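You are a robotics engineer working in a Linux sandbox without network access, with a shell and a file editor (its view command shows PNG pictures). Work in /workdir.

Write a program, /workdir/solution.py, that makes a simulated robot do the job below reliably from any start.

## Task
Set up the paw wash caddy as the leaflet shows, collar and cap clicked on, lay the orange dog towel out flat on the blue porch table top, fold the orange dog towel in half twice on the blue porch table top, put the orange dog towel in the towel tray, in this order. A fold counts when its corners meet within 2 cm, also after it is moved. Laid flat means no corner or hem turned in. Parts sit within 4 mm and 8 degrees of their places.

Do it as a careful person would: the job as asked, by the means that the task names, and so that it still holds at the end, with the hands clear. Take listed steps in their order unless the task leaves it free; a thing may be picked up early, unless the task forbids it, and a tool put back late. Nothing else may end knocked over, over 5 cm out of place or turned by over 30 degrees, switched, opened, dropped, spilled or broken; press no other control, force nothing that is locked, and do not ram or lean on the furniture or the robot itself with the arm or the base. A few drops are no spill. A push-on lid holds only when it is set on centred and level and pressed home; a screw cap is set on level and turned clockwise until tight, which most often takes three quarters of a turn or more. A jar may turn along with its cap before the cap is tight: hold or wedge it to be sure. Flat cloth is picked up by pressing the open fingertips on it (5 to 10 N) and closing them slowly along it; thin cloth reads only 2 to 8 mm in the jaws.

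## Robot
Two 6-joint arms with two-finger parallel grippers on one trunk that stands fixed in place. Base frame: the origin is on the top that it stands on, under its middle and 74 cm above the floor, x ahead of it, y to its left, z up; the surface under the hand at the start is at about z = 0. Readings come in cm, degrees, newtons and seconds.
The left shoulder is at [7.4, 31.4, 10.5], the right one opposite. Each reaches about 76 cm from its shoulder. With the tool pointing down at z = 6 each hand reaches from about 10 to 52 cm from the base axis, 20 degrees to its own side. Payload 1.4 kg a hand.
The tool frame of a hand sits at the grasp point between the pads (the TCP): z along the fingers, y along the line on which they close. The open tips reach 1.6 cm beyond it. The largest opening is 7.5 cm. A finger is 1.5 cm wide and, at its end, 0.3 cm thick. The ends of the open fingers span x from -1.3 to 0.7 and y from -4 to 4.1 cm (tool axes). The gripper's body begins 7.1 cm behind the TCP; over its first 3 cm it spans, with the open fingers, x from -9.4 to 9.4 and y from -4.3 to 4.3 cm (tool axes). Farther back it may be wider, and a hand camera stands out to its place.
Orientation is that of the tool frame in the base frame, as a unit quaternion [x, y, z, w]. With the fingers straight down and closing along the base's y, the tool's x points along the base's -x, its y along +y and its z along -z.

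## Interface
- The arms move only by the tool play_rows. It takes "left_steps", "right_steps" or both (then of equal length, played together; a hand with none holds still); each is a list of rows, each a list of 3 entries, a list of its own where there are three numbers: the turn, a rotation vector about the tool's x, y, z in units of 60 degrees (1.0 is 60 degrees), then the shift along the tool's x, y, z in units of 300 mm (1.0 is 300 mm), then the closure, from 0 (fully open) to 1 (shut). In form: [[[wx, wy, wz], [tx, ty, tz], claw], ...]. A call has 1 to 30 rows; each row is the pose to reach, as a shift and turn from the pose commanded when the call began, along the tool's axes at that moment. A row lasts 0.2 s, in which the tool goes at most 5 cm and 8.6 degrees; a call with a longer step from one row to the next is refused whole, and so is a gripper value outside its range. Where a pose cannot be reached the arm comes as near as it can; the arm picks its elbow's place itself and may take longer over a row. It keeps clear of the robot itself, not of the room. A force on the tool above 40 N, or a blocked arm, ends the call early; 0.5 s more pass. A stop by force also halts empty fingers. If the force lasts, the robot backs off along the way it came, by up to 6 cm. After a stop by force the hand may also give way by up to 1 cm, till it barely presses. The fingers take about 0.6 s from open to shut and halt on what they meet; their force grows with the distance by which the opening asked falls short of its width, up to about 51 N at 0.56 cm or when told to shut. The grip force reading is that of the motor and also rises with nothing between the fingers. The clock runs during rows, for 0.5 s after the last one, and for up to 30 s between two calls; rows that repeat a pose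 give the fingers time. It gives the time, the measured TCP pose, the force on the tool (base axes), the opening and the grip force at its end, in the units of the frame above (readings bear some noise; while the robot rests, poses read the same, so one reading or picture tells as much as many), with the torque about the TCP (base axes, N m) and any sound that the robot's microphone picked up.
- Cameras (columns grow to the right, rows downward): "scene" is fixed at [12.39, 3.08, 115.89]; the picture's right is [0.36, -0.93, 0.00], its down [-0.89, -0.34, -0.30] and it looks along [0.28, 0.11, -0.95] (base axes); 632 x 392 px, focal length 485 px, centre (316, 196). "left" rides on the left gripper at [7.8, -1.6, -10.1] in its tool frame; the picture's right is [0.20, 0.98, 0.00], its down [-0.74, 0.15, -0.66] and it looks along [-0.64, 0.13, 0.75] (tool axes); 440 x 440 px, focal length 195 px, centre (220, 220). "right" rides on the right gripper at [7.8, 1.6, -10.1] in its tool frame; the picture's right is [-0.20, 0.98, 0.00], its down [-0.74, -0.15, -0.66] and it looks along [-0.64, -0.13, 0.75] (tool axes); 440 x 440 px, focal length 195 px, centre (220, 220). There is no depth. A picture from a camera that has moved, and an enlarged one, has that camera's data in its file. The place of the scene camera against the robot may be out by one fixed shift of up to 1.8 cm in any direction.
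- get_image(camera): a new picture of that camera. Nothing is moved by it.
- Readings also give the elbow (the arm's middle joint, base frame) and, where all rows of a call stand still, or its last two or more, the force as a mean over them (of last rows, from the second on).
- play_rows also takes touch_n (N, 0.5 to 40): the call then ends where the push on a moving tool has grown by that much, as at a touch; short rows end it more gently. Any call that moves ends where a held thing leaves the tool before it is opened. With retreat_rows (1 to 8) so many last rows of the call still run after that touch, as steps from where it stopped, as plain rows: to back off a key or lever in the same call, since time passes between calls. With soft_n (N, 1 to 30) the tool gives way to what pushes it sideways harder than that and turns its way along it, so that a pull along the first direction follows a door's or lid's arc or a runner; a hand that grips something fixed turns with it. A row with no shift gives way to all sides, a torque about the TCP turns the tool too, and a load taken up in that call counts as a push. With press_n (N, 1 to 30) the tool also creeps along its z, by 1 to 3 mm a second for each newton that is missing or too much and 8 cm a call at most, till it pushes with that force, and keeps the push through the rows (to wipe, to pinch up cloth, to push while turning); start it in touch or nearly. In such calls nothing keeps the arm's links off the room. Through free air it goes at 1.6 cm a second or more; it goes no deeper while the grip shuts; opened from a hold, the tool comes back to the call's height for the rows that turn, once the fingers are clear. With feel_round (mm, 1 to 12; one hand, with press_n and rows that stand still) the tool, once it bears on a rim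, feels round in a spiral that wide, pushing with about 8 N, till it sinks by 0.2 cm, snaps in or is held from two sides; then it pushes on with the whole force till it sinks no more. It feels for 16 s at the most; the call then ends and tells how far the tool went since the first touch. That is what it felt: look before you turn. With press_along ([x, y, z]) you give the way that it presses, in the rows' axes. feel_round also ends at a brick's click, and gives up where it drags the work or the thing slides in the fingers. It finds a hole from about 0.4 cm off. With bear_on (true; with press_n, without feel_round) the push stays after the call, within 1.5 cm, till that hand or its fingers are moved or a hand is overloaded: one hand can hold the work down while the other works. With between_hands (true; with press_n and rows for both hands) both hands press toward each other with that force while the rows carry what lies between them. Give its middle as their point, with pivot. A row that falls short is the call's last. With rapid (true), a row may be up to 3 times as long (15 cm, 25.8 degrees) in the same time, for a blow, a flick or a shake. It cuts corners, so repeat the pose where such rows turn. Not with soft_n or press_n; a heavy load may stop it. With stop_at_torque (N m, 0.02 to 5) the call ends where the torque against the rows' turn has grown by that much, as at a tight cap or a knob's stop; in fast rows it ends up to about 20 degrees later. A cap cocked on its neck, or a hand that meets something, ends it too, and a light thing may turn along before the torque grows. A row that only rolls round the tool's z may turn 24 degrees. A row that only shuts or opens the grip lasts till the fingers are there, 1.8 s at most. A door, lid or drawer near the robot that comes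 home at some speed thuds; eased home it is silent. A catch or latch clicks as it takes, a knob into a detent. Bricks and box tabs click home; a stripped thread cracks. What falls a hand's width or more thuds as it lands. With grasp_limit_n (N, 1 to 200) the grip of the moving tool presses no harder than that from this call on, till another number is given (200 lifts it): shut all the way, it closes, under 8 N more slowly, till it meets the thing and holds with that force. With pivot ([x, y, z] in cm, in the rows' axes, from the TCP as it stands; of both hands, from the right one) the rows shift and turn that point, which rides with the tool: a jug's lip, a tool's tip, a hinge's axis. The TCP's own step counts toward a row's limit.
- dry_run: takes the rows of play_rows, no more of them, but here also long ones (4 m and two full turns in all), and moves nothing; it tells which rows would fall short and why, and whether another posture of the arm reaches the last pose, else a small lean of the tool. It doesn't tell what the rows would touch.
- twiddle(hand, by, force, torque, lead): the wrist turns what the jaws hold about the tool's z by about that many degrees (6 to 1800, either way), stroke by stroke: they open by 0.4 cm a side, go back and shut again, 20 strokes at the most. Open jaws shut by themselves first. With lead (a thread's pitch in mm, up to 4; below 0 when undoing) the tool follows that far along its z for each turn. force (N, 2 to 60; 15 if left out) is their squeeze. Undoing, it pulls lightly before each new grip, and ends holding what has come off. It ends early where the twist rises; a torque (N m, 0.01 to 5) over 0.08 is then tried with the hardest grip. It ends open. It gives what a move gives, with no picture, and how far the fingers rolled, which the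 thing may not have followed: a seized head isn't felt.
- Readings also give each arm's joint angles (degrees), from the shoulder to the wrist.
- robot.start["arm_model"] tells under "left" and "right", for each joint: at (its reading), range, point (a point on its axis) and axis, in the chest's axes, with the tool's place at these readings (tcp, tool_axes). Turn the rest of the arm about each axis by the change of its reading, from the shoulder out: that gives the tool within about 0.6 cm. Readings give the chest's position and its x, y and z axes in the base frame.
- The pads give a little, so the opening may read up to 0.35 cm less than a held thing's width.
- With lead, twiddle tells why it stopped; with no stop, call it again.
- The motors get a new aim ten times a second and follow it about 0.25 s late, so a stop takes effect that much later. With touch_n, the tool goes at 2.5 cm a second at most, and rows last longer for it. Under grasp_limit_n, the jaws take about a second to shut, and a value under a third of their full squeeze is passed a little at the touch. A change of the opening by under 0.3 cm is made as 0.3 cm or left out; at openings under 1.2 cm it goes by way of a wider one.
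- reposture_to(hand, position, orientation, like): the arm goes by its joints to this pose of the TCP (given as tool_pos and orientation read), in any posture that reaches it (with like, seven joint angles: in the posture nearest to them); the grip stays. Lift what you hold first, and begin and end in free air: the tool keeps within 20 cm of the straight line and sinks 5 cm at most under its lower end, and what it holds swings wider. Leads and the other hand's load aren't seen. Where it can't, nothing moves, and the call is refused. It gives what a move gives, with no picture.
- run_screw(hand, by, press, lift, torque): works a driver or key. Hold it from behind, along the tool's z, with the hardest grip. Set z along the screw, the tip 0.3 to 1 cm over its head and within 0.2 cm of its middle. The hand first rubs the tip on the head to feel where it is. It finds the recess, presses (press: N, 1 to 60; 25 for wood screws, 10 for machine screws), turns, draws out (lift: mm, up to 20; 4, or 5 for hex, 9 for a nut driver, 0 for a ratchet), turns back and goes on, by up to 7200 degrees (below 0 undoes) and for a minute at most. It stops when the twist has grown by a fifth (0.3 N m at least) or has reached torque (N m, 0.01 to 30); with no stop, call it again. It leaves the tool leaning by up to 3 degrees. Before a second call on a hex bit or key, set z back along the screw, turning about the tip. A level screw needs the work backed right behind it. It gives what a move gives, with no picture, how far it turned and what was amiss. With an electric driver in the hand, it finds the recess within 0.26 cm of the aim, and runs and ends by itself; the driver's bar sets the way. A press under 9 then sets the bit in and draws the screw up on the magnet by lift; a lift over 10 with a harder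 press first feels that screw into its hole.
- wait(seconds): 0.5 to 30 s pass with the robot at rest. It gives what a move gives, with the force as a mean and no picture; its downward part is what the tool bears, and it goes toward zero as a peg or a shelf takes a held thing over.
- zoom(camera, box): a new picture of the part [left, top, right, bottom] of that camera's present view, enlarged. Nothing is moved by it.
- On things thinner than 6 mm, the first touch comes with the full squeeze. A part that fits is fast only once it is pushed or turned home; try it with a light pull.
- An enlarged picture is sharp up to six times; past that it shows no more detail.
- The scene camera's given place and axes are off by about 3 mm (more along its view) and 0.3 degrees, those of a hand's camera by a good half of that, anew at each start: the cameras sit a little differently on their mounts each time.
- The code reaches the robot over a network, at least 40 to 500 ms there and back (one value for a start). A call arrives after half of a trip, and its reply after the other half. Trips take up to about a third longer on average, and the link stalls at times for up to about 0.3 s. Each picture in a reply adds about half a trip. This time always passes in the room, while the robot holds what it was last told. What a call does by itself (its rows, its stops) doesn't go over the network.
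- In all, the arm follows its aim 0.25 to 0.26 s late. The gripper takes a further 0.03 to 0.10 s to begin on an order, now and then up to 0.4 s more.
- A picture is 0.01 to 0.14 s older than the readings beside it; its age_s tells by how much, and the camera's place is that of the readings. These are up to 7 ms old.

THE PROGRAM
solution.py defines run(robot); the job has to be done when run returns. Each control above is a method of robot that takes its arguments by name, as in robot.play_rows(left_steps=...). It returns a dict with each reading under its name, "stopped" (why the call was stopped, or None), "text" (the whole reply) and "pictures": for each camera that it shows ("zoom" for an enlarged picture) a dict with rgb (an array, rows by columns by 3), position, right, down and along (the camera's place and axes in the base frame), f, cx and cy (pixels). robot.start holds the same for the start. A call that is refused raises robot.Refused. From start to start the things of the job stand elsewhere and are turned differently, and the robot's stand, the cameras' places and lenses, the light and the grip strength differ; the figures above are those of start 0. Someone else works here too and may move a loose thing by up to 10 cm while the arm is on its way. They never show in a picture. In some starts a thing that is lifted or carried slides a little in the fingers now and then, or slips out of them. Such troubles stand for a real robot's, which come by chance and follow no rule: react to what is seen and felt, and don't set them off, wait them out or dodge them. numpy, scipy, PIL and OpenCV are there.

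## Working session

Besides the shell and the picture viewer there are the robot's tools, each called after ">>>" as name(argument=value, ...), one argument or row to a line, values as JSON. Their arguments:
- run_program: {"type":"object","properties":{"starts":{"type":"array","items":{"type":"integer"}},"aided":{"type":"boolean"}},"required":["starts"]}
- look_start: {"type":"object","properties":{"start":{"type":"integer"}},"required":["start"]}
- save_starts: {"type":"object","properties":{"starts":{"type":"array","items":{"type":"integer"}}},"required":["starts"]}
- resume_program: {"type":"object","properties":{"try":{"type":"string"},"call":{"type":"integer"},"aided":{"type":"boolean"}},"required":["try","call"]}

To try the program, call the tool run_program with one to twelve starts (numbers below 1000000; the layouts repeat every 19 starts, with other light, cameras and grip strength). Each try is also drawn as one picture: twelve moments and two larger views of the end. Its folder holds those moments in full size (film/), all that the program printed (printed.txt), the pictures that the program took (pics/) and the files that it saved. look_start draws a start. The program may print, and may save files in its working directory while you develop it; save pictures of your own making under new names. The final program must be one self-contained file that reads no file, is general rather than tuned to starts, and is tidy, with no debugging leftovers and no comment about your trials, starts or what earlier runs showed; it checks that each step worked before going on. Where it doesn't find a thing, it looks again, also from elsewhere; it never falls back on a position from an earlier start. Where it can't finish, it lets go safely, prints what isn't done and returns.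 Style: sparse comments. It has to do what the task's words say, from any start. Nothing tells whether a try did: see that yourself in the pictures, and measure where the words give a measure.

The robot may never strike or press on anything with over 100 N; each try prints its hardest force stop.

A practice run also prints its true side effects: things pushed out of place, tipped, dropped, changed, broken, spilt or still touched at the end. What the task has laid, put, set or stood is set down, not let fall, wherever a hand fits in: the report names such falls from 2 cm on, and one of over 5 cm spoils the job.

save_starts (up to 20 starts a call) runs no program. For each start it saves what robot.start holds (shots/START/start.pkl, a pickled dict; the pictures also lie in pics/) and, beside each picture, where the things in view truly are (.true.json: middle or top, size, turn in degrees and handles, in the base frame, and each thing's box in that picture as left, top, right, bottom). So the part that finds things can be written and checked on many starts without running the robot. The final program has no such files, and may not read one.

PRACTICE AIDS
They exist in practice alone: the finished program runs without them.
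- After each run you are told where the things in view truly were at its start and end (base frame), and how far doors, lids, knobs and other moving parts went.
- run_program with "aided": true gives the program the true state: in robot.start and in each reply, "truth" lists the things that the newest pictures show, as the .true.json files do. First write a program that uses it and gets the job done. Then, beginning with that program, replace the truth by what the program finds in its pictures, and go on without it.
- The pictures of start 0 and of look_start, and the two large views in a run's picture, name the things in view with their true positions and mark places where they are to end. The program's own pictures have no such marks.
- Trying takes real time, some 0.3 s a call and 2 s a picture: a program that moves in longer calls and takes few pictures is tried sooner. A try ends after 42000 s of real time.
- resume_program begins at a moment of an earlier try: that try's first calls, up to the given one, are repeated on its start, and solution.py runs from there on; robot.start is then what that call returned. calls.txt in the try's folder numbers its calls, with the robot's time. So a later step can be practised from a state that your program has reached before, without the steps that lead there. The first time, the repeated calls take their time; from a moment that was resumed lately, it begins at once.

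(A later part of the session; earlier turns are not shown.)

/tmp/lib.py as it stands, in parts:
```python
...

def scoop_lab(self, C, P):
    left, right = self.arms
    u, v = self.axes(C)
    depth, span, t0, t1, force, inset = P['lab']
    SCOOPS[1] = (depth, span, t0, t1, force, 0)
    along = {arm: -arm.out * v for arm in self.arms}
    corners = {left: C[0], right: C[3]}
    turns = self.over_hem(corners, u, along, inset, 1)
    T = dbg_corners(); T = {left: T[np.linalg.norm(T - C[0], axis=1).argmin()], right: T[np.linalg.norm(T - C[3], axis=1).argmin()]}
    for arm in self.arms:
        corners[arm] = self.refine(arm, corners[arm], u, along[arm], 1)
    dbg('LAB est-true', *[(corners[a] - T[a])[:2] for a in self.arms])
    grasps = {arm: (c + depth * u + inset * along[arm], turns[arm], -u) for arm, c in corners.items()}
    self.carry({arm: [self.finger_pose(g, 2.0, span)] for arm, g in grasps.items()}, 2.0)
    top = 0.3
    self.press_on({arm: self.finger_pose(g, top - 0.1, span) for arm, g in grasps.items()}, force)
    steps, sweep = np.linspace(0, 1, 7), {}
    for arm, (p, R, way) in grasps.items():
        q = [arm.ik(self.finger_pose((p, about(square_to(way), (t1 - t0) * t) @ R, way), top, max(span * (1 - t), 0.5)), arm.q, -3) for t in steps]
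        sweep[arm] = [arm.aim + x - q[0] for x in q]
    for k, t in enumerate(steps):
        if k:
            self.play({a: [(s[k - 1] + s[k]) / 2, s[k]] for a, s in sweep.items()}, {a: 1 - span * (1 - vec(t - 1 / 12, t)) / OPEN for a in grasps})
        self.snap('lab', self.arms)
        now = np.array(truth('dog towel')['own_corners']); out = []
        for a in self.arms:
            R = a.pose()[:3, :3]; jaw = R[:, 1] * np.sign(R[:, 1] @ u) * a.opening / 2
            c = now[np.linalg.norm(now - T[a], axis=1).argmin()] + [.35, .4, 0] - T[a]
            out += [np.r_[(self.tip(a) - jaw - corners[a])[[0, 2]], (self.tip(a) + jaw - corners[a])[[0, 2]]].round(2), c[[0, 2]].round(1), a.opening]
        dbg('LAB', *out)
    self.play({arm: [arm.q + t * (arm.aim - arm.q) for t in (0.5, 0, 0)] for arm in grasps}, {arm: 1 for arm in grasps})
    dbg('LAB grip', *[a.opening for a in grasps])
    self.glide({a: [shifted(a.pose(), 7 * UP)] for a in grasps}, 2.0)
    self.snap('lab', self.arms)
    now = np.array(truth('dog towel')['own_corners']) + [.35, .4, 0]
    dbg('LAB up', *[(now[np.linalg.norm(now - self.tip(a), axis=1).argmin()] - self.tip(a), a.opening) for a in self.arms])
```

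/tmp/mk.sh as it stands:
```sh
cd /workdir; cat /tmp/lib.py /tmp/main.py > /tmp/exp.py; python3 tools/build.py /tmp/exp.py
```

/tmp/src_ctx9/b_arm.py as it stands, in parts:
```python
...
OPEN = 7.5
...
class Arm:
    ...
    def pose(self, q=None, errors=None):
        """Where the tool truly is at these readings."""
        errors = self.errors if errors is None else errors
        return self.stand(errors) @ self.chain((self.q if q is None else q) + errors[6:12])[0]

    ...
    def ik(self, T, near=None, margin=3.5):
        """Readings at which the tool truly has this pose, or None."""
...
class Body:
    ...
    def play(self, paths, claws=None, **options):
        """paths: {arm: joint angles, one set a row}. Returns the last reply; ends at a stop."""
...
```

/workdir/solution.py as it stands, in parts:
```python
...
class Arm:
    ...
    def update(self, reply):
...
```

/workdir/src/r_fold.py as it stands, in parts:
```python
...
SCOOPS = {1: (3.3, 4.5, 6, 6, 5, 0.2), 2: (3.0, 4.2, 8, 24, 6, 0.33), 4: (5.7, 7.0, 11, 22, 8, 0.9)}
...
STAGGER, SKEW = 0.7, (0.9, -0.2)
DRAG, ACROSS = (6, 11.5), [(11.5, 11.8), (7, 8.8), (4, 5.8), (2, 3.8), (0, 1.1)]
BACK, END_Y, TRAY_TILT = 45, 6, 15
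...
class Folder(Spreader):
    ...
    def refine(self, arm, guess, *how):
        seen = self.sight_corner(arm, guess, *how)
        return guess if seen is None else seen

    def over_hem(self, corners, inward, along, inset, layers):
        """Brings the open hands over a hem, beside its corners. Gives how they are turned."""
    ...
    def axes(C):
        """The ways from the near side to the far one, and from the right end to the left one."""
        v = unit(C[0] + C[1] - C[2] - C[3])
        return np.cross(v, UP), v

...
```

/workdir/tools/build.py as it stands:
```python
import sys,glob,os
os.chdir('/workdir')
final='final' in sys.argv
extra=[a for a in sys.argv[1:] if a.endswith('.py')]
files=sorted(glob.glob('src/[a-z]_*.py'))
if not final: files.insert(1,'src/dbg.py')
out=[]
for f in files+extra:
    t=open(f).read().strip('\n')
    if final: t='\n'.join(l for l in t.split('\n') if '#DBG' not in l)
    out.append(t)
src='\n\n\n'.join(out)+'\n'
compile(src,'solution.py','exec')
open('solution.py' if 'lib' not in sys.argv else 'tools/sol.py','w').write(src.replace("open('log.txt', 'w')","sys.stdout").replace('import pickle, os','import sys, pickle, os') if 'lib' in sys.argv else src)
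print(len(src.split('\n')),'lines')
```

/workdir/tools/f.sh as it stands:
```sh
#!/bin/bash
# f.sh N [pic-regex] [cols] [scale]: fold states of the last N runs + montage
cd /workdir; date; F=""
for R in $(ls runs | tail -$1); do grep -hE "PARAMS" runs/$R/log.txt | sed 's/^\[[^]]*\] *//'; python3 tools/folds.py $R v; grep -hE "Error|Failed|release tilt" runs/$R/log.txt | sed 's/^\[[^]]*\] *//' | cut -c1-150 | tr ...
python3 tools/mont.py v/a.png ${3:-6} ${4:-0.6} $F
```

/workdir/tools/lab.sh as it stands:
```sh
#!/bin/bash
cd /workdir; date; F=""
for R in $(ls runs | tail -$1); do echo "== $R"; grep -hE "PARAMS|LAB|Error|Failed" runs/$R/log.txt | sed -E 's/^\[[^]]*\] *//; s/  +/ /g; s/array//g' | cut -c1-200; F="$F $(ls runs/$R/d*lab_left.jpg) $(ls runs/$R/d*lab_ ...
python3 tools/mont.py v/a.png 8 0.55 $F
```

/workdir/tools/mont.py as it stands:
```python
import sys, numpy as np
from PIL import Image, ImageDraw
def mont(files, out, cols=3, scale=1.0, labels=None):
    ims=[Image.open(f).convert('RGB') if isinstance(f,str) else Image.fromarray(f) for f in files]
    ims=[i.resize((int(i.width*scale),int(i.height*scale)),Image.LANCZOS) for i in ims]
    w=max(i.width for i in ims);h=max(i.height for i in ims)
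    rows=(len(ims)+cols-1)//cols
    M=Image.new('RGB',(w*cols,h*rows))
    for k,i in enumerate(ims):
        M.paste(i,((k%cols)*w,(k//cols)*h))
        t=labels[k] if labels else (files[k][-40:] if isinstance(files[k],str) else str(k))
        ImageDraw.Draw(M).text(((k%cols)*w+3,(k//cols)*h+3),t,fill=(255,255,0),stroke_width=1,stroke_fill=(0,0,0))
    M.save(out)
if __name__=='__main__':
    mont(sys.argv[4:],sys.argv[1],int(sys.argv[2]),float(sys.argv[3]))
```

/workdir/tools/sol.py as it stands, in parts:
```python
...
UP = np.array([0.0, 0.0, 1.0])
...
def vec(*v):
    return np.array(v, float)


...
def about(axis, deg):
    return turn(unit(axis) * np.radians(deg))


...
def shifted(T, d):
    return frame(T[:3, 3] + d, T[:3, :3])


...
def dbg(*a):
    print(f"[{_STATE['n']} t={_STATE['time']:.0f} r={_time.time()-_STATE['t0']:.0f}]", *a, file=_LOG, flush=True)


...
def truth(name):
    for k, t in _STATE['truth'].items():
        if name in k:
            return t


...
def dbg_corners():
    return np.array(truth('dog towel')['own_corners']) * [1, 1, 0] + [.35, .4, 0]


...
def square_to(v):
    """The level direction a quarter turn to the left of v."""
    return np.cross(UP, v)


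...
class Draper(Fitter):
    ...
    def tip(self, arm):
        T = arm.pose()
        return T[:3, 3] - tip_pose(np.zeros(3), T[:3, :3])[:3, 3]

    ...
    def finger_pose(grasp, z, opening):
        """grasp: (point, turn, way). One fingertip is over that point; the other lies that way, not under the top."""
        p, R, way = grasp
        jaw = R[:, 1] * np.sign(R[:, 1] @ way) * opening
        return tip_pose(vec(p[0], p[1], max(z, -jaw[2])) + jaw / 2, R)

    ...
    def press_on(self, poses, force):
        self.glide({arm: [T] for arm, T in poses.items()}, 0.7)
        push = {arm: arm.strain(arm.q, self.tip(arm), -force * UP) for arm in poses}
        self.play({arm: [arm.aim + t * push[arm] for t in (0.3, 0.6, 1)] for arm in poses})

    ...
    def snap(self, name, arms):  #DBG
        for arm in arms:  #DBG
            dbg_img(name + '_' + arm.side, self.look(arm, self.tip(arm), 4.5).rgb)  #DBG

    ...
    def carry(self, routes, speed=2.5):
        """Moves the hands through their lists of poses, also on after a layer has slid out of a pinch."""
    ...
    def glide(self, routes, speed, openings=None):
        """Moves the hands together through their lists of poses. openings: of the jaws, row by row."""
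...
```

View /workdir/v/a.png

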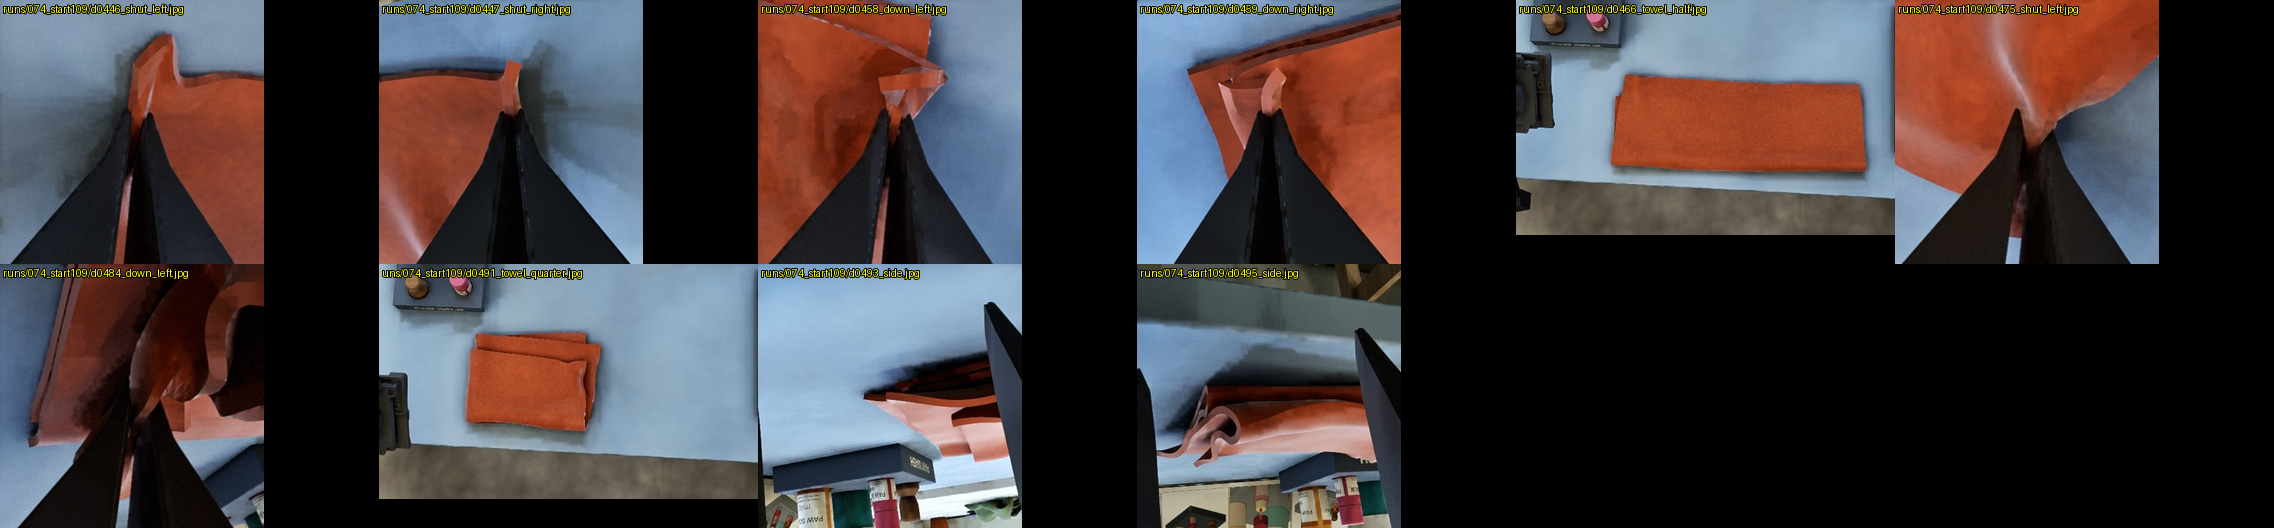

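```bash
cd /workdir; grep -n "DRAG\|BACK\b\|ACROSS\|SKEW\|END_Y" src/*.py | cut -c1-120; sed -i 's/DRAG\[/HAUL[/g; s/^DRAG, ACROSS/HAUL, ACROSS/' src/r_fold.py; sh /tmp/mk.sh; printf "upto='half'\nupto='half',scoop1=(3.1,4.3,8,8,6,0.2)\n" > /tmp/queue.txt; python3 - <<'E'
import ast,collections
t=ast.parse(open('/workdir/solution.py').read()); c=collections.Counter()
for n in t.body:
    if isinstance(n,ast.Assign):
        for x in ast.walk(n.targets[0]):
            if isinstance(x,ast.Name): c[x.id]+=1
    elif hasattr(n,'name'): c[n.name]+=1
print([k for k,v in c.items() if v>1])
E
```

```text
src/b_arm.py:2:DRAG = vec(0.18, 1.0, 0.7, 0.7, 0.5, 0.45)
src/b_arm.py:25:        self.lag = np.array([-DRAG, DRAG])
src/b_arm.py:97:        lag = np.clip(self.aim - self.q, -2.5 * DRAG - 0.3, 2.5 * DRAG + 0.3)
src/b_arm.py:101:        half = np.clip((self.lag[1] - self.lag[0]) / 2, 0.6 * DRAG, 1.6 * DRAG)
src/b_arm.py:239:            ahead = np.clip(ahead + 12 * DRAG * (q - last), *arm.lag)
src/q_spread.py:1:ALONG, ACROSS = vec(1, 0, 0), vec(0, 1, 0)
src/q_spread.py:28:        end = self.home + margin * ALONG + max(0.0, half + 4 - LONG / 2) * ACROSS
src/q_spread.py:39:        route = [c + arm.out * 18.5 * ACROSS for c in self.lay_route(outward, 3, 18.5)]
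src/q_spread.py:117:        near = sheet.corners()[[0, 3]] - self.home - np.outer([1, -1], LONG / 2 * ACROSS)
src/q_spread.py:132:        top = self.home + 26 * ALONG - 4 * arm.out * ACROSS + HANG * UP
src/q_spread.py:152:                shunned[:] = [(self.tip(arm) * [1, 1, 0] + arm.out * ACROSS, 0.7 * old + (0.9 if thi
src/r_fold.py:5:STAGGER, SKEW = 0.7, (0.9, -0.2)
src/r_fold.py:6:DRAG, ACROSS = (6, 11.5), [(11.5, 11.8), (7, 8.8), (4, 5.8), (2, 3.8), (0, 1.1)]
src/r_fold.py:7:BACK, END_Y, TRAY_TILT = 45, 6, 15
src/r_fold.py:109:        anchor = self.home - DRAG[0] * ALONG
src/r_fold.py:110:        self.lead_through({arm: [c + arm.out * half * v for c in (middle + 3 * UP, anchor + DRAG[1] * 
src/r_fold.py:118:            return {arm: [far[arm] + (SKEW[arm is right] - STUB - d) * u + (holds[arm][1] - TAUT) * al
src/r_fold.py:119:                          + (h + SKEW[arm is right] * d / 24) * UP - STAGGER * (1 - d / 24) * v for d,
src/r_fold.py:123:        self.lead_through(route(ACROSS[:2]), turns, 1.5)
src/r_fold.py:126:        self.lead_through(route(ACROSS[2:-1]), turns, 1.5)
src/r_fold.py:129:        self.place_tips({arm: p[0] for arm, p in route(ACROSS[-1:]).items()}, turns)
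src/r_fold.py:140:        start, slide = self.tip(arm) * [1, 1, 0], max(2.5, END_Y - C[2, 1])
src/r_fold.py:162:        turns = {arm: about(u, SCOOPS[2][2] + BACK) @ turns[arm]}
2818 lines
['ACROSS', 'run']
```

```bash
cd /workdir; sed -i 's/ACROSS/DOWN/g' src/r_fold.py; grep -c "DOWN" src/*.py; sh /tmp/mk.sh; cat >> tools/build.py <<'E'
import ast,collections
_c=collections.Counter()
for _n in ast.parse(open('/workdir/solution.py').read()).body:
    if isinstance(_n,ast.Assign): _c.update(x.id for x in ast.walk(_n.targets[0]) if isinstance(x,ast.Name))
    elif hasattr(_n,'name'): _c[_n.name]+=1
if [k for k,v in _c.items() if v>1 and k!='run']: print('!!! DUPLICATE NAMES',[k for k,v in _c.items() if v>1])
E
sh /tmp/mk.sh
```

```text
src/a_geom.py:0
src/b_arm.py:0
src/c_edges.py:0
src/d_caddy.py:0
src/dbg.py:0
src/e_parts.py:0
src/f_find.py:0
src/g_towel.py:0
src/m_job.py:0
src/n_fit.py:0
src/p_cloth.py:0
src/q_spread.py:0
src/r_fold.py:4
src/s_run.py:0
2818 lines
2818 lines
```

>>> resume_program(
  try="062_start109",
  call=431,
  aided=true,
)

```text
start 109: the program ran to its end; ended at 742 s after 38 calls; force stops 0; side effects: none; picture: runs/077_start109/film.png
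truly, at the start (base frame, cm): paw washer middle [35.6, 12.6, 4.1], turned 131.0 degrees; paw soap middle [24.9, 20.2, 5.0], turned 24.0 degrees; paw balm stick middle [31.7, 34.7, 3.8], turned 56.0 degrees; mud brush middle [27.9, 42.5, 3.5], turned 9.0 degrees; bristle liner middle [31.2, 25.2, 4.5], turned -180.0 degrees; splash collar middle [38.6, 48.0, 1.4], turned 14.0 degrees; balm cap middle [36.8, 21.0, 1.1], turned -3.0 degrees; orange dog towel middle [40.8, -1.5, 2.4], its own corners [[45.6, -3.1, 0.3], [50.4, 7.3, 0.3], [44.4, 0.3, 6.7], [34.9, -17.8, 2.0]], 24% lying open; blue porch table top top [57.5, 0.0, 0.0], turned -180.0 degrees; tray top [40.0, -35.0, 0.4], turned -90.0 degrees; towel tray middle [40.0, -35.0, 1.5], turned -90.0 degrees; paw wash caddy middle [50.0, 29.5, 1.5], turned -90.0 degrees
truly, at the end (base frame, cm): paw washer middle [53.4, 32.8, 4.6], turned 156.0 degrees; paw soap middle [54.5, 25.2, 5.5], turned 16.0 degrees; paw balm stick middle [46.2, 25.1, 4.3], turned 41.0 degrees; mud brush middle [45.6, 32.6, 4.0], turned -27.0 degrees; bristle liner middle [53.4, 32.8, 5.4], turned 176.0 degrees; splash collar middle [53.4, 32.8, 8.9], turned 29.0 degrees; balm cap middle [46.2, 25.1, 7.5], turned 7.0 degrees; orange dog towel middle [29.5, -2.1, 0.7], its own corners [[37.3, 17.7, 1.1], [35.1, 19.0, 0.3], [36.0, -22.5, 0.4], [35.5, -22.7, 1.9]], 51% lying open; blue porch table top top [57.5, 0.0, 0.0], turned -180.0 degrees; tray top [40.0, -35.0, 0.4], turned -90.0 degrees; towel tray middle [40.0, -35.0, 1.5], turned -90.0 degrees; paw wash caddy middle [50.3, 29.5, 1.5], turned -89.0 degrees
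```

>>> resume_program(
  try="062_start109",
  call=431,
  aided=true,
)

```text
start 109: the program ran to its end; ended at 741 s after 37 calls; force stops 0; side effects: none; picture: runs/078_start109/film.png
truly, at the start (base frame, cm): paw washer middle [35.6, 12.6, 4.1], turned 131.0 degrees; paw soap middle [24.9, 20.2, 5.0], turned 24.0 degrees; paw balm stick middle [31.7, 34.7, 3.8], turned 56.0 degrees; mud brush middle [27.9, 42.5, 3.5], turned 9.0 degrees; bristle liner middle [31.2, 25.2, 4.5], turned -180.0 degrees; splash collar middle [38.6, 48.0, 1.4], turned 14.0 degrees; balm cap middle [36.8, 21.0, 1.1], turned -3.0 degrees; orange dog towel middle [40.8, -1.5, 2.4], its own corners [[45.6, -3.1, 0.3], [50.4, 7.3, 0.3], [44.4, 0.3, 6.7], [34.9, -17.8, 2.0]], 24% lying open; blue porch table top top [57.5, 0.0, 0.0], turned -180.0 degrees; tray top [40.0, -35.0, 0.4], turned -90.0 degrees; towel tray middle [40.0, -35.0, 1.5], turned -90.0 degrees; paw wash caddy middle [50.0, 29.5, 1.5], turned -90.0 degrees
truly, at the end (base frame, cm): paw washer middle [53.4, 32.8, 4.6], turned 156.0 degrees; paw soap middle [54.5, 25.2, 5.5], turned 16.0 degrees; paw balm stick middle [46.2, 25.1, 4.3], turned 41.0 degrees; mud brush middle [45.6, 32.6, 4.0], turned -27.0 degrees; bristle liner middle [53.4, 32.8, 5.4], turned 176.0 degrees; splash collar middle [53.4, 32.8, 8.9], turned 29.0 degrees; balm cap middle [46.2, 25.1, 7.5], turned 7.0 degrees; orange dog towel middle [30.3, -1.9, 0.7], its own corners [[37.6, 17.6, 1.1], [36.4, 18.9, 0.5], [36.9, -22.2, 0.4], [35.0, -22.2, 2.1]], 51% lying open; blue porch table top top [57.5, 0.0, 0.0], turned -180.0 degrees; tray top [40.0, -35.0, 0.4], turned -90.0 degrees; towel tray middle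 [40.0, -35.0, 1.5], turned -90.0 degrees; paw wash caddy middle [50.3, 29.5, 1.5], turned -89.0 degrees
```

```bash
cd /workdir; tools/f.sh 2 'shut|mid|down|towel_' 7 0.6; for r in 077 078; do grep -E "corner (left|right)" runs/${r}_start109/log.txt | head -8 | sed 's/^\[[^]]*\] *//'; done
```

```text
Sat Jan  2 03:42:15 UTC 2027
PARAMS {'upto': 'half'}
== 077_start109
         grip 0.45 0.47
  447 shut     A-B [-24.6   0.8] D-C [-25.1   1.5] z [ 0.5  0.3  0.3  1.5]
  462 down     A-B [-2.2 -1.1] D-C [-3.7  0.1] z [ 1.4  0.4  0.4  2.3]
  469 half     A-B [ 2.2 -1.3] D-C [-0.5 -0.2] z [ 1.1  0.3  0.4  1.9]
         true? 2 [ 1.84 -0.85] [1.07 0.62] beyond 2.03 ledge 1.05
release tilt 9.56443569421733 10.079748692119043;
PARAMS {'upto': 'half', 'scoop1': (3.1, 4.3, 8, 8, 6, 0.2)}
== 078_start109
         grip 0.4 0.33
  447 shut     A-B [-24.3  -0.2] D-C [-24.7   1.4] z [ 2.1  0.3  0.3  0.4]
  461 down     A-B [-1.3 -0.7] D-C [-3.1  0.8] z [ 2.9  0.7  0.4  1.2]
  468 half     A-B [ 1.2 -1.3] D-C [-1.9  0.0] z [ 1.1  0.5  0.4  2.1]
         true? 2 [ 0.93 -0.35] [0.44 0.41] beyond 0.99 ledge 2.1
release tilt 9.576405673127878 9.954413493964132;
corner left [27.59 19.52] [-0.31 -0.1 ] tip [28.24 16.29  2.  ]
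corner right [ 25.76 -21.91] [-0.39 -0.04] tip [ 26.71 -18.61   2.03]
corner left [36.4  18.72] [ 0.08 -0.26] tip [17.22 16.25 11.53]
corner right [ 35.08 -22.66] [0.17 0.61] tip [ 16.27 -18.84  11.43]
corner left [36.48 18.46] [-0.48  0.63] tip [28.2  15.34  8.68]
corner right [ 35.25 -22.04] [-0.3  -0.51] tip [ 26.14 -19.1    8.66]
corner left [36.   19.09] [-0.38  0.07] tip [33.09 15.63  3.67]
corner right [ 34.95 -22.55] [-0.11  0.09] tip [ 30.95 -19.96   3.69]
corner left [27.59 19.52] [-0.51  0.08] tip [28.03 16.44  1.95]
corner right [ 25.76 -21.91] [-0.57 -0.42] tip [ 26.43 -18.86   2.08]
corner left [36.4  18.72] [ 1.26 -0.04] tip [17.31 16.2  11.54]
corner right [ 35.08 -22.66] [1.81 0.86] tip [ 16.21 -18.78  11.4 ]
corner left [37.66 18.68] [-0.57  0.65] tip [29.26 15.47  8.65]
corner right [ 36.89 -21.8 ] [-0.32 -0.42] tip [ 27.71 -18.81   8.59]
corner left [37.09 19.34] [-0.14 -0.05] tip [34.16 15.86  3.67]
corner right [ 36.58 -22.22] [-0.06  0.1 ] tip [ 32.67 -19.53   3.67]
```

View /workdir/v/a.png

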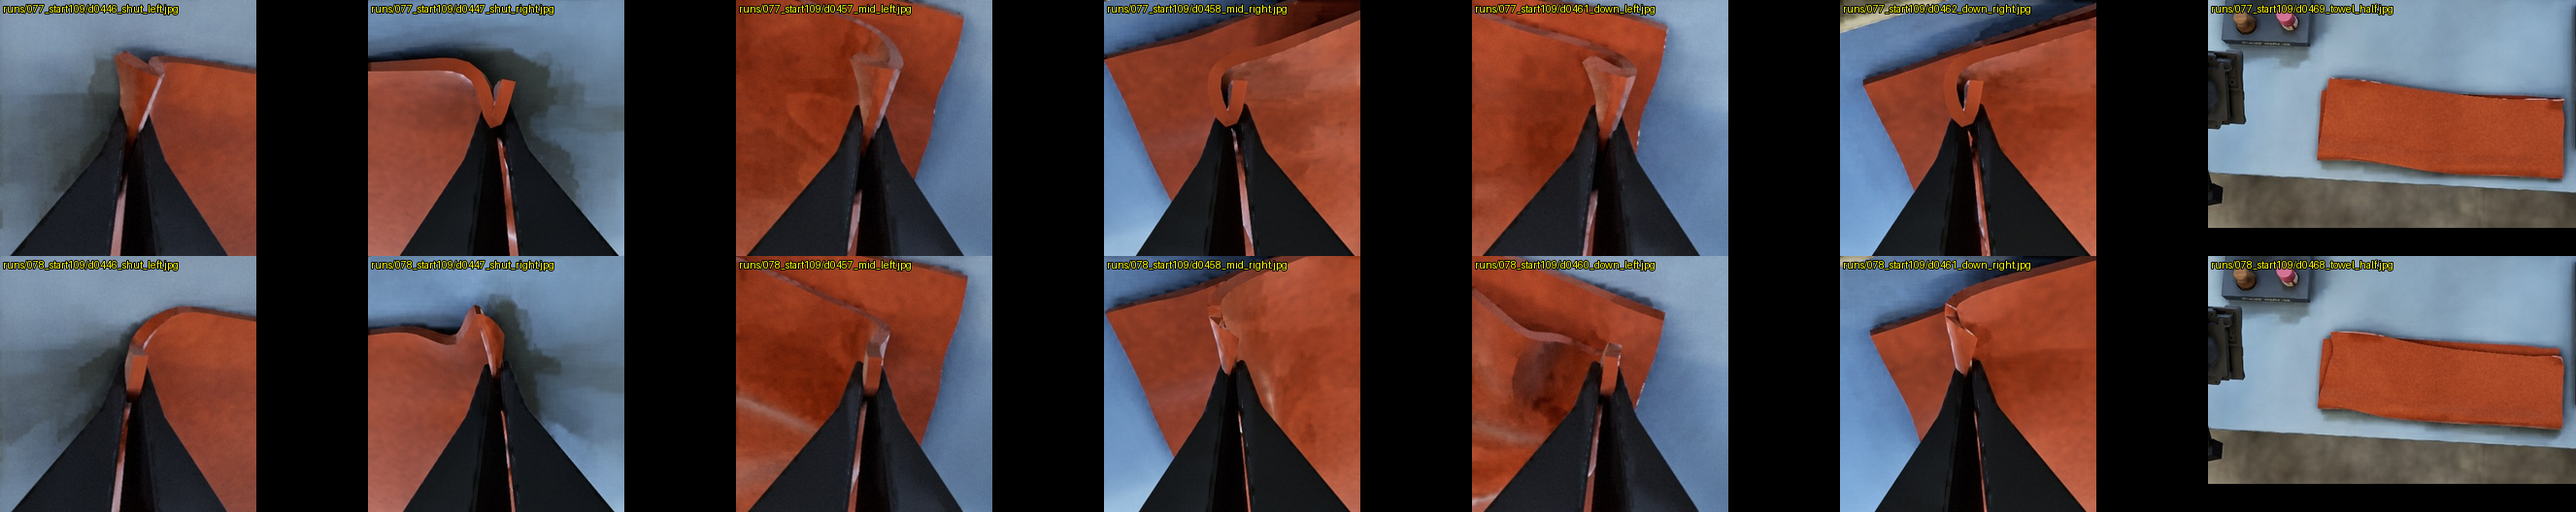

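```bash
cd /workdir
python3 - <<'E'
s=open('/tmp/lib.py').read()
a=s.index('def scoop_lab')
s=s[:a]+'''def scoop_lab(self, C, P):
    left, right = self.arms
    u, v = self.axes(C)
    depth, span, t0, force, inset = P['lab']
    SCOOPS[1] = (depth, span, t0, t0, force, 0)
    along = {arm: -arm.out * v for arm in self.arms}
    corners = {left: C[0], right: C[3]}
    turns = self.over_hem(corners, u, along, inset, 1)
    T = dbg_corners(); T = {left: T[np.linalg.norm(T - C[0], axis=1).argmin()], right: T[np.linalg.norm(T - C[3], axis=1).argmin()]}
    for arm in self.arms:
        corners[arm] = self.refine(arm, corners[arm], u, along[arm], 1)
    grasps = {arm: (c + depth * u + inset * along[arm], turns[arm], -u) for arm, c in corners.items()}
    self.carry({arm: [self.finger_pose(g, 2.0, span)] for arm, g in grasps.items()}, 2.0)
    top = 0.3
    self.press_on({arm: self.finger_pose(g, top - 0.1, span) for arm, g in grasps.items()}, force)
    plan, sweep, spans = P['plan'], {}, {}
    for arm, (p, R, way) in grasps.items():
        pin = (self.tip(arm) - corners[arm]) @ u + arm.opening / 2
        dbg('LAB pin', round(pin, 2))
        spans[arm] = [span] + [max(0, (pin + 0.3) * f) for f, _ in plan]
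        q = [arm.ik(self.finger_pose((p, about(square_to(way), t - t0) @ R, way), top, max(s, 0.5)), arm.q, -3) for s, t in zip(spans[arm], [t0] + [t for _, t in plan])]
        sweep[arm] = [arm.aim + x - q[0] for x in q]

    def report():
        self.snap('lab', self.arms)
        now = np.array(truth('dog towel')['own_corners']); out = []
        for a in self.arms:
            R = a.pose()[:3, :3]; jaw = R[:, 1] * np.sign(R[:, 1] @ u) * a.opening / 2
            c = now[np.linalg.norm(now - T[a], axis=1).argmin()] + [.35, .4, 0] - T[a]
            out += [np.r_[(self.tip(a) - jaw - corners[a])[[0, 2]], (self.tip(a) + jaw - corners[a])[[0, 2]]].round(2), c[[0, 2]].round(1), a.opening]
        dbg('LAB', *out)
    report()
    if P.get('steps'):
        for k in range(1, len(plan) + 1):
            self.play({a: [(s[k - 1] + s[k]) / 2, s[k]] for a, s in sweep.items()}, {a: 1 - vec((s[k - 1] + s[k]) / 2, s[k]) / OPEN for a, s in spans.items()})
            report()
    else:
        self.play({a: s[1:] + 2 * s[-1:] for a, s in sweep.items()}, {a: 1 - np.array(s[1:]) / OPEN for a, s in spans.items()})
        report()
    self.play({arm: [arm.q + t * (arm.aim - arm.q) for t in (0.5, 0, 0)] for arm in grasps}, {arm: 1 for arm in grasps})
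    dbg('LAB grip', *[a.opening for a in grasps])
    self.glide({a: [shifted(a.pose(), 7 * UP)] for a in grasps}, 2.0)
    self.snap('lab', self.arms)
    now = np.array(truth('dog towel')['own_corners']) + [.35, .4, 0]
    dbg('LAB up', *[(now[np.linalg.norm(now - self.tip(a), axis=1).argmin()] - self.tip(a), a.opening) for a in self.arms])

'''
open('/tmp/lib.py','w').write(s)
E
sh /tmp/mk.sh; cat > /tmp/queue.txt <<'E'
lab=(2.7,3.9,8,5,2.6),steps=1,plan=[(1.0,10),(0.87,2),(0.74,-8),(0.55,-10),(0.3,-4),(0,0)]
E
sed -n '/def play/,/def move/p' src/b_arm.py
```

```text
2828 lines
    def play(self, paths, claws=None, **options):
        """paths: {arm: joint angles, one set a row}. Returns the last reply; ends at a stop."""
        n = max(len(p) for p in paths.values())
        claws = {arm: np.atleast_1d((claws or {}).get(arm, arm.claw)) for arm in paths}
        for first in range(0, n, 30):
            args = dict(options)
            for arm, path in paths.items():
                part, shut = ([rows[min(k, len(rows) - 1)] for k in range(first, min(n, first + 30))]
                              for rows in (path, claws[arm]))
                back = inv(arm.chain(arm.aim)[0])
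                steps = [back @ arm.chain(q)[0] for q in part]
                args[arm.side + '_steps'] = [[(np.degrees(turn_of(D[:3, :3])) / 60).tolist(),
                                              (D[:3, 3] / 30).tolist(), float(c)] for D, c in zip(steps, shut)]
                arm.aim, arm.claw = np.array(part[-1]), shut[-1]
            reply = self.call('play_rows', **args)
            short = any('out of reach' in key for key in reply)
            if reply['stopped'] or short or 'press_n' in options:
                for arm in paths:
                    arm.aim, arm.synced = arm.q.copy(), False
                reply['stopped'] = reply['stopped'] or (short and 'out of reach') or None
                break
        return reply

    @staticmethod
    def split(arm, stops, speed):
        """Rows through these joint angles, at most `speed` cm each."""
        rows, last = [], arm.aim
        for q in stops:
            far, angle = gap(arm.chain(last)[0], arm.chain(q)[0])
            swing = np.abs(q - last).max()
            n = int(max(far / speed, angle / min(6.0, 3 * speed), swing / min(5.0, 3 * speed))) + 1
            rows += [last + (q - last) * k / n for k in range(1, n + 1)]
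            last = q
        return rows

    @staticmethod
    def line(arm, poses, step=2.0, begin=None):
        """Joint angles along straight lines through true poses."""
        q = arm.q if begin is None else begin
        last, out = arm.pose(q), []
        for T in poses:
            far, angle = gap(last, T)
            n = int(max(far / step, angle / 6)) + 1
            for k in range(1, n + 1):
                q = arm.ik(blend(last, T, k / n), q, margin=2.5 if k == n else 0.5)
                if q is None:
                    raise Failed(f'the {arm.side} hand cannot reach {np.round(T[:3, 3])}')
                out.append(q)
            last = T
        return out

    @staticmethod
    def lead(arm, path):
        """Adds to a path what each joint needs to overcome its friction."""
        out, last, ahead = [], arm.q, np.clip(arm.aim - arm.q, *arm.lag)
        for q in path:
            ahead = np.clip(ahead + 12 * DRAG * (q - last), *arm.lag)
            out.append(np.clip(q + ahead, arm.range[:, 0] + 1.2, arm.range[:, 1] - 1.2))
            last = q
        return out

    def follow(self, arm, path, speed=3.0, claw=None, **options):
        rows = self.split(arm, self.lead(arm, path), speed)
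        return self.play({arm: rows}, None if claw is None else {arm: claw}, **options)

    def move(self, arm, *poses, speed=3.0, claw=None, **options):
```

>>> resume_program(
  try="062_start109",
  call=431,
  aided=true,
)

```text
start 109: the program ran to its end; ended at 723 s after 38 calls; force stops 0; side effects: pw towel is still touched; picture: runs/079_start109/film.png
truly, at the start (base frame, cm): paw washer middle [35.6, 12.6, 4.1], turned 131.0 degrees; paw soap middle [24.9, 20.2, 5.0], turned 24.0 degrees; paw balm stick middle [31.7, 34.7, 3.8], turned 56.0 degrees; mud brush middle [27.9, 42.5, 3.5], turned 9.0 degrees; bristle liner middle [31.2, 25.2, 4.5], turned -180.0 degrees; splash collar middle [38.6, 48.0, 1.4], turned 14.0 degrees; balm cap middle [36.8, 21.0, 1.1], turned -3.0 degrees; orange dog towel middle [40.8, -1.5, 2.4], its own corners [[45.6, -3.1, 0.3], [50.4, 7.3, 0.3], [44.4, 0.3, 6.7], [34.9, -17.8, 2.0]], 24% lying open; blue porch table top top [57.5, 0.0, 0.0], turned -180.0 degrees; tray top [40.0, -35.0, 0.4], turned -90.0 degrees; towel tray middle [40.0, -35.0, 1.5], turned -90.0 degrees; paw wash caddy middle [50.0, 29.5, 1.5], turned -90.0 degrees
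truly, at the end (base frame, cm): paw washer middle [53.4, 32.8, 4.6], turned 156.0 degrees; paw soap middle [54.5, 25.2, 5.5], turned 16.0 degrees; paw balm stick middle [46.2, 25.1, 4.3], turned 41.0 degrees; mud brush middle [45.6, 32.6, 4.0], turned -27.0 degrees; bristle liner middle [53.4, 32.8, 5.4], turned 176.0 degrees; splash collar middle [53.4, 32.8, 8.9], turned 29.0 degrees; balm cap middle [46.2, 25.1, 7.5], turned 7.0 degrees; orange dog towel middle [37.2, -1.2, 2.1], its own corners [[28.0, 18.8, 8.6], [49.9, 19.5, 0.3], [50.6, -21.8, 0.3], [26.6, -21.8, 8.6]], 87% lying open; blue porch table top top [57.5, 0.0, 0.0], turned -180.0 degrees; tray top [40.0, -35.0, 0.4], turned -90.0 degrees; towel tray middle [40.0, -35.0, 1.5], turned -90.0 degrees; paw wash caddy middle [50.3, 29.5, 1.5], turned -89.0 degrees; leaflet middle [72.4, 17.7, 13.3], turned -80.0 degrees
```

```bash
cd /workdir; tools/lab.sh 1
```

```text
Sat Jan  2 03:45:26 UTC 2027
== 079_start109
PARAMS {'lab': (2.7, 3.9, 8, 5, 2.6), 'steps': 1, 'plan': [(1.0, 10), (0.87, 2), (0.74, -8), (0.55, -10), (0.3, -4), (0, 0)]}
LAB pin 2.42
LAB pin 2.58
LAB [-1.64 0.21 2.32 0.74] [-0.1 0.5] 4.0 [-1.36 0.1 2.64 0.61] [0. 0.3] 4.03
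LAB [-1.54 0.17 1.19 0.49] [-1.3 0.5] 2.75 [-1.09 0.1 1.76 0.46] [-0.9 0.3] 2.88
LAB [-0.47 0.41 1.76 0.5 ] [-0.3 0.8] 2.23 [-0.24 0.33 2.37 0.44] [-0.2 0.5] 2.62
LAB [-0.23 0.7 1.7 0.42] [0.1 1.1] 1.95 [0.29 0.65 2.2 0.38] [-0.1 0.8] 1.93
LAB [0.02 0.69 1.43 0.42] [0.2 1.1] 1.43 [0.42 0.67 1.91 0.38] [0.1 0.8] 1.52
LAB [0.35 0.58 1.14 0.47] [0.6 1.3] 0.8 [0.95 0.6 1.8 0.5 ] [1.2 1.8] 0.85
LAB [0.67 0.45 1.05 0.42] [0.8 1.4] 0.38 [1.33 0.41 1.63 0.39] [1.2 1.7] 0.3
LAB grip 0.38 0.3
LAB up (([0.24, 1.95, 0.81]), 0.38) (([ 0.09, -1.37, 1.13]), 0.3)
```

View /workdir/v/a.png

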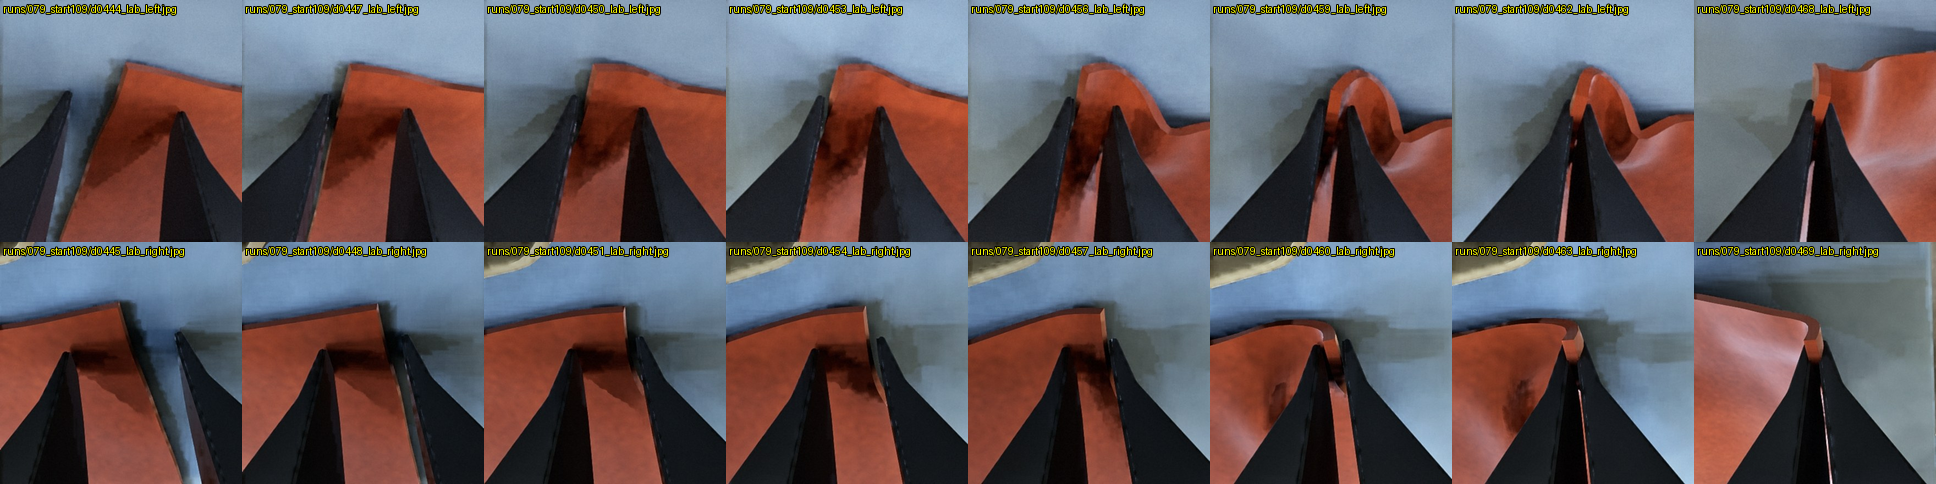

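```bash
cd /workdir; cat > /tmp/queue.txt <<'E'
lab=(3.3,4.5,7,7,2.6),plan=[(1.1,8),(1.0,6),(0.91,-2),(0.82,-9),(0.65,-12),(0.45,-10),(0.25,-4),(0,0)]
lab=(3.8,5.0,6,7,2.6),plan=[(1.1,7),(1.0,5),(0.92,-2),(0.83,-9),(0.65,-12),(0.45,-10),(0.25,-4),(0,0)]
lab=(3.0,4.2,7,9,3.4),plan=[(1.1,8),(1.0,7),(0.9,-1),(0.8,-9),(0.65,-14),(0.45,-12),(0.25,-4),(0,0)]
E
sed -i 's/mont.py v\/a.png 8 0.55/mont.py v\/a.png ${2:-8} 0.55/' tools/lab.sh
```

```text
(no output)
```

>>> resume_program(
  try="062_start109",
  call=431,
  aided=true,
)

```text
start 109: the program ran to its end; ended at 713 s after 21 calls; force stops 0; side effects: pw towel is still touched; picture: runs/080_start109/film.png
truly, at the start (base frame, cm): paw washer middle [35.6, 12.6, 4.1], turned 131.0 degrees; paw soap middle [24.9, 20.2, 5.0], turned 24.0 degrees; paw balm stick middle [31.7, 34.7, 3.8], turned 56.0 degrees; mud brush middle [27.9, 42.5, 3.5], turned 9.0 degrees; bristle liner middle [31.2, 25.2, 4.5], turned -180.0 degrees; splash collar middle [38.6, 48.0, 1.4], turned 14.0 degrees; balm cap middle [36.8, 21.0, 1.1], turned -3.0 degrees; orange dog towel middle [40.8, -1.5, 2.4], its own corners [[45.6, -3.1, 0.3], [50.4, 7.3, 0.3], [44.4, 0.3, 6.7], [34.9, -17.8, 2.0]], 24% lying open; blue porch table top top [57.5, 0.0, 0.0], turned -180.0 degrees; tray top [40.0, -35.0, 0.4], turned -90.0 degrees; towel tray middle [40.0, -35.0, 1.5], turned -90.0 degrees; paw wash caddy middle [50.0, 29.5, 1.5], turned -90.0 degrees
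truly, at the end (base frame, cm): paw washer middle [53.4, 32.8, 4.6], turned 156.0 degrees; paw soap middle [54.5, 25.2, 5.5], turned 16.0 degrees; paw balm stick middle [46.2, 25.1, 4.3], turned 41.0 degrees; mud brush middle [45.6, 32.6, 4.0], turned -27.0 degrees; bristle liner middle [53.4, 32.8, 5.4], turned 176.0 degrees; splash collar middle [53.4, 32.8, 8.9], turned 29.0 degrees; balm cap middle [46.2, 25.1, 7.5], turned 7.0 degrees; orange dog towel middle [37.6, -1.6, 2.2], its own corners [[28.7, 18.8, 8.6], [50.6, 19.0, 0.3], [50.8, -22.2, 0.3], [26.9, -21.3, 7.7]], 87% lying open; blue porch table top top [57.5, 0.0, 0.0], turned -180.0 degrees; tray top [40.0, -35.0, 0.4], turned -90.0 degrees; towel tray middle [40.0, -35.0, 1.5], turned -90.0 degrees; paw wash caddy middle [50.3, 29.5, 1.5], turned -89.0 degrees; leaflet middle [72.4, 17.7, 13.3], turned -80.0 degrees
```

>>> resume_program(
  try="062_start109",
  call=431,
  aided=true,
)

```text
start 109: the program ran to its end; ended at 713 s after 21 calls; force stops 0; side effects: pw towel is still touched; picture: runs/081_start109/film.png
truly, at the start (base frame, cm): paw washer middle [35.6, 12.6, 4.1], turned 131.0 degrees; paw soap middle [24.9, 20.2, 5.0], turned 24.0 degrees; paw balm stick middle [31.7, 34.7, 3.8], turned 56.0 degrees; mud brush middle [27.9, 42.5, 3.5], turned 9.0 degrees; bristle liner middle [31.2, 25.2, 4.5], turned -180.0 degrees; splash collar middle [38.6, 48.0, 1.4], turned 14.0 degrees; balm cap middle [36.8, 21.0, 1.1], turned -3.0 degrees; orange dog towel middle [40.8, -1.5, 2.4], its own corners [[45.6, -3.1, 0.3], [50.4, 7.3, 0.3], [44.4, 0.3, 6.7], [34.9, -17.8, 2.0]], 24% lying open; blue porch table top top [57.5, 0.0, 0.0], turned -180.0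 degrees; tray top [40.0, -35.0, 0.4], turned -90.0 degrees; towel tray middle [40.0, -35.0, 1.5], turned -90.0 degrees; paw wash caddy middle [50.0, 29.5, 1.5], turned -90.0 degrees
truly, at the end (base frame, cm): paw washer middle [53.4, 32.8, 4.6], turned 156.0 degrees; paw soap middle [54.5, 25.2, 5.5], turned 16.0 degrees; paw balm stick middle [46.2, 25.1, 4.3], turned 41.0 degrees; mud brush middle [45.6, 32.6, 4.0], turned -27.0 degrees; bristle liner middle [53.4, 32.8, 5.4], turned 176.0 degrees; splash collar middle [53.4, 32.8, 8.9], turned 29.0 degrees; balm cap middle [46.2, 25.1, 7.5], turned 7.0 degrees; orange dog towel middle [37.9, -1.6, 2.3], its own corners [[29.0, 18.7, 7.3], [51.0, 19.0, 0.3], [51.3, -22.2, 0.3], [27.4, -21.5, 7.4]], 88% lying open; blue porch table top top [57.5, 0.0, 0.0], turned -180.0 degrees; tray top [40.0, -35.0, 0.4], turned -90.0 degrees; towel tray middle [40.0, -35.0, 1.5], turned -90.0 degrees; paw wash caddy middle [50.3, 29.5, 1.5], turned -89.0 degrees; leaflet middle [72.4, 17.7, 13.3], turned -80.0 degrees
```

>>> resume_program(
  try="062_start109",
  call=431,
  aided=true,
)

```text
start 109: the program ran to its end; ended at 713 s after 21 calls; force stops 0; side effects: pw towel is still touched; picture: runs/082_start109/film.png
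truly, at the start (base frame, cm): paw washer middle [35.6, 12.6, 4.1], turned 131.0 degrees; paw soap middle [24.9, 20.2, 5.0], turned 24.0 degrees; paw balm stick middle [31.7, 34.7, 3.8], turned 56.0 degrees; mud brush middle [27.9, 42.5, 3.5], turned 9.0 degrees; bristle liner middle [31.2, 25.2, 4.5], turned -180.0 degrees; splash collar middle [38.6, 48.0, 1.4], turned 14.0 degrees; balm cap middle [36.8, 21.0, 1.1], turned -3.0 degrees; orange dog towel middle [40.8, -1.5, 2.4], its own corners [[45.6, -3.1, 0.3], [50.4, 7.3, 0.3], [44.4, 0.3, 6.7], [34.9, -17.8, 2.0]], 24% lying open; blue porch table top top [57.5, 0.0, 0.0], turned -180.0 degrees; tray top [40.0, -35.0, 0.4], turned -90.0 degrees; towel tray middle [40.0, -35.0, 1.5], turned -90.0 degrees; paw wash caddy middle [50.0, 29.5, 1.5], turned -90.0 degrees
truly, at the end (base frame, cm): paw washer middle [53.4, 32.8, 4.6], turned 156.0 degrees; paw soap middle [54.5, 25.2, 5.5], turned 16.0 degrees; paw balm stick middle [46.2, 25.1, 4.3], turned 41.0 degrees; mud brush middle [45.6, 32.6, 4.0], turned -27.0 degrees; bristle liner middle [53.4, 32.8, 5.4], turned 176.0 degrees; splash collar middle [53.4, 32.8, 8.9], turned 29.0 degrees; balm cap middle [46.2, 25.1, 7.5], turned 7.0 degrees; orange dog towel middle [37.5, -1.6, 2.2], its own corners [[28.4, 18.7, 8.3], [50.5, 19.1, 0.3], [50.6, -22.2, 0.3], [26.9, -21.2, 8.8]], 88% lying open; blue porch table top top [57.5, 0.0, 0.0], turned -180.0 degrees; tray top [40.0, -35.0, 0.4], turned -90.0 degrees; towel tray middle [40.0, -35.0, 1.5], turned -90.0 degrees; paw wash caddy middle [50.3, 29.5, 1.5], turned -89.0 degrees; leaflet middle [72.4, 17.7, 13.3], turned -80.0 degrees
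```

```bash
cd /workdir; tools/lab.sh 3 6
```

```text
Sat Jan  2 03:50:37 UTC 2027
== 080_start109
PARAMS {'lab': (3.3, 4.5, 7, 7, 2.6), 'plan': [(1.1, 8), (1.0, 6), (0.91, -2), (0.82, -9), (0.65, -12), (0.45, -10), (0.25, -4), (0, 0)]}
LAB pin 2.96
LAB pin 3.16
LAB [-1.6 0.18 2.87 0.68] [0. 0.5] 4.5 [-1.28 0.08 3.22 0.59] [0. 0.3] 4.53
LAB [1.43 0.43 1.76 0.41] [1.6 1.4] 0.33 [1.77 0.45 2.02 0.43] [1.5 0.7] 0.25
LAB grip 0.33 0.25
LAB up (([0.21, 1.9 , 0.89]), 0.33) (([ 0.15, -1.13, 0.19]), 0.25)
== 081_start109
PARAMS {'lab': (3.8, 5.0, 6, 7, 2.6), 'plan': [(1.1, 7), (1.0, 5), (0.92, -2), (0.83, -9), (0.65, -12), (0.45, -10), (0.25, -4), (0, 0)]}
LAB pin 3.47
LAB pin 3.58
LAB [-1.57 0.18 3.38 0.65] [0. 0.5] 4.97 [-1.36 0.1 3.65 0.56] [0. 0.3] 5.03
LAB [1.94 0.44 2.36 0.42] [1.9 0.1] 0.42 [2.28 0.44 2.53 0.43] [1.8 0.4] 0.25
LAB grip 0.42 0.25
LAB up (([ 0.06, 1.8 , -0.44]), 0.42) (([ 0.1 , -1.22, -0.14]), 0.25)
== 082_start109
PARAMS {'lab': (3.0, 4.2, 7, 9, 3.4), 'plan': [(1.1, 8), (1.0, 7), (0.9, -1), (0.8, -9), (0.65, -14), (0.45, -12), (0.25, -4), (0, 0)]}
LAB pin 2.75
LAB pin 2.64
LAB [-1.62 0.16 2.63 0.62] [0. 0.5] 4.28 [-1.28 0.08 2.73 0.52] [0. 0.3] 4.03
LAB [1.01 0.43 1.41 0.41] [1.4 1. ] 0.4 [1.28 0.4 1.52 0.38] [1.4 1.8] 0.25
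LAB grip 0.4 0.25
LAB up (([0.03, 2.93, 0.42]), 0.4) (([ 0.43, -1.95, 1.33]), 0.25)
```

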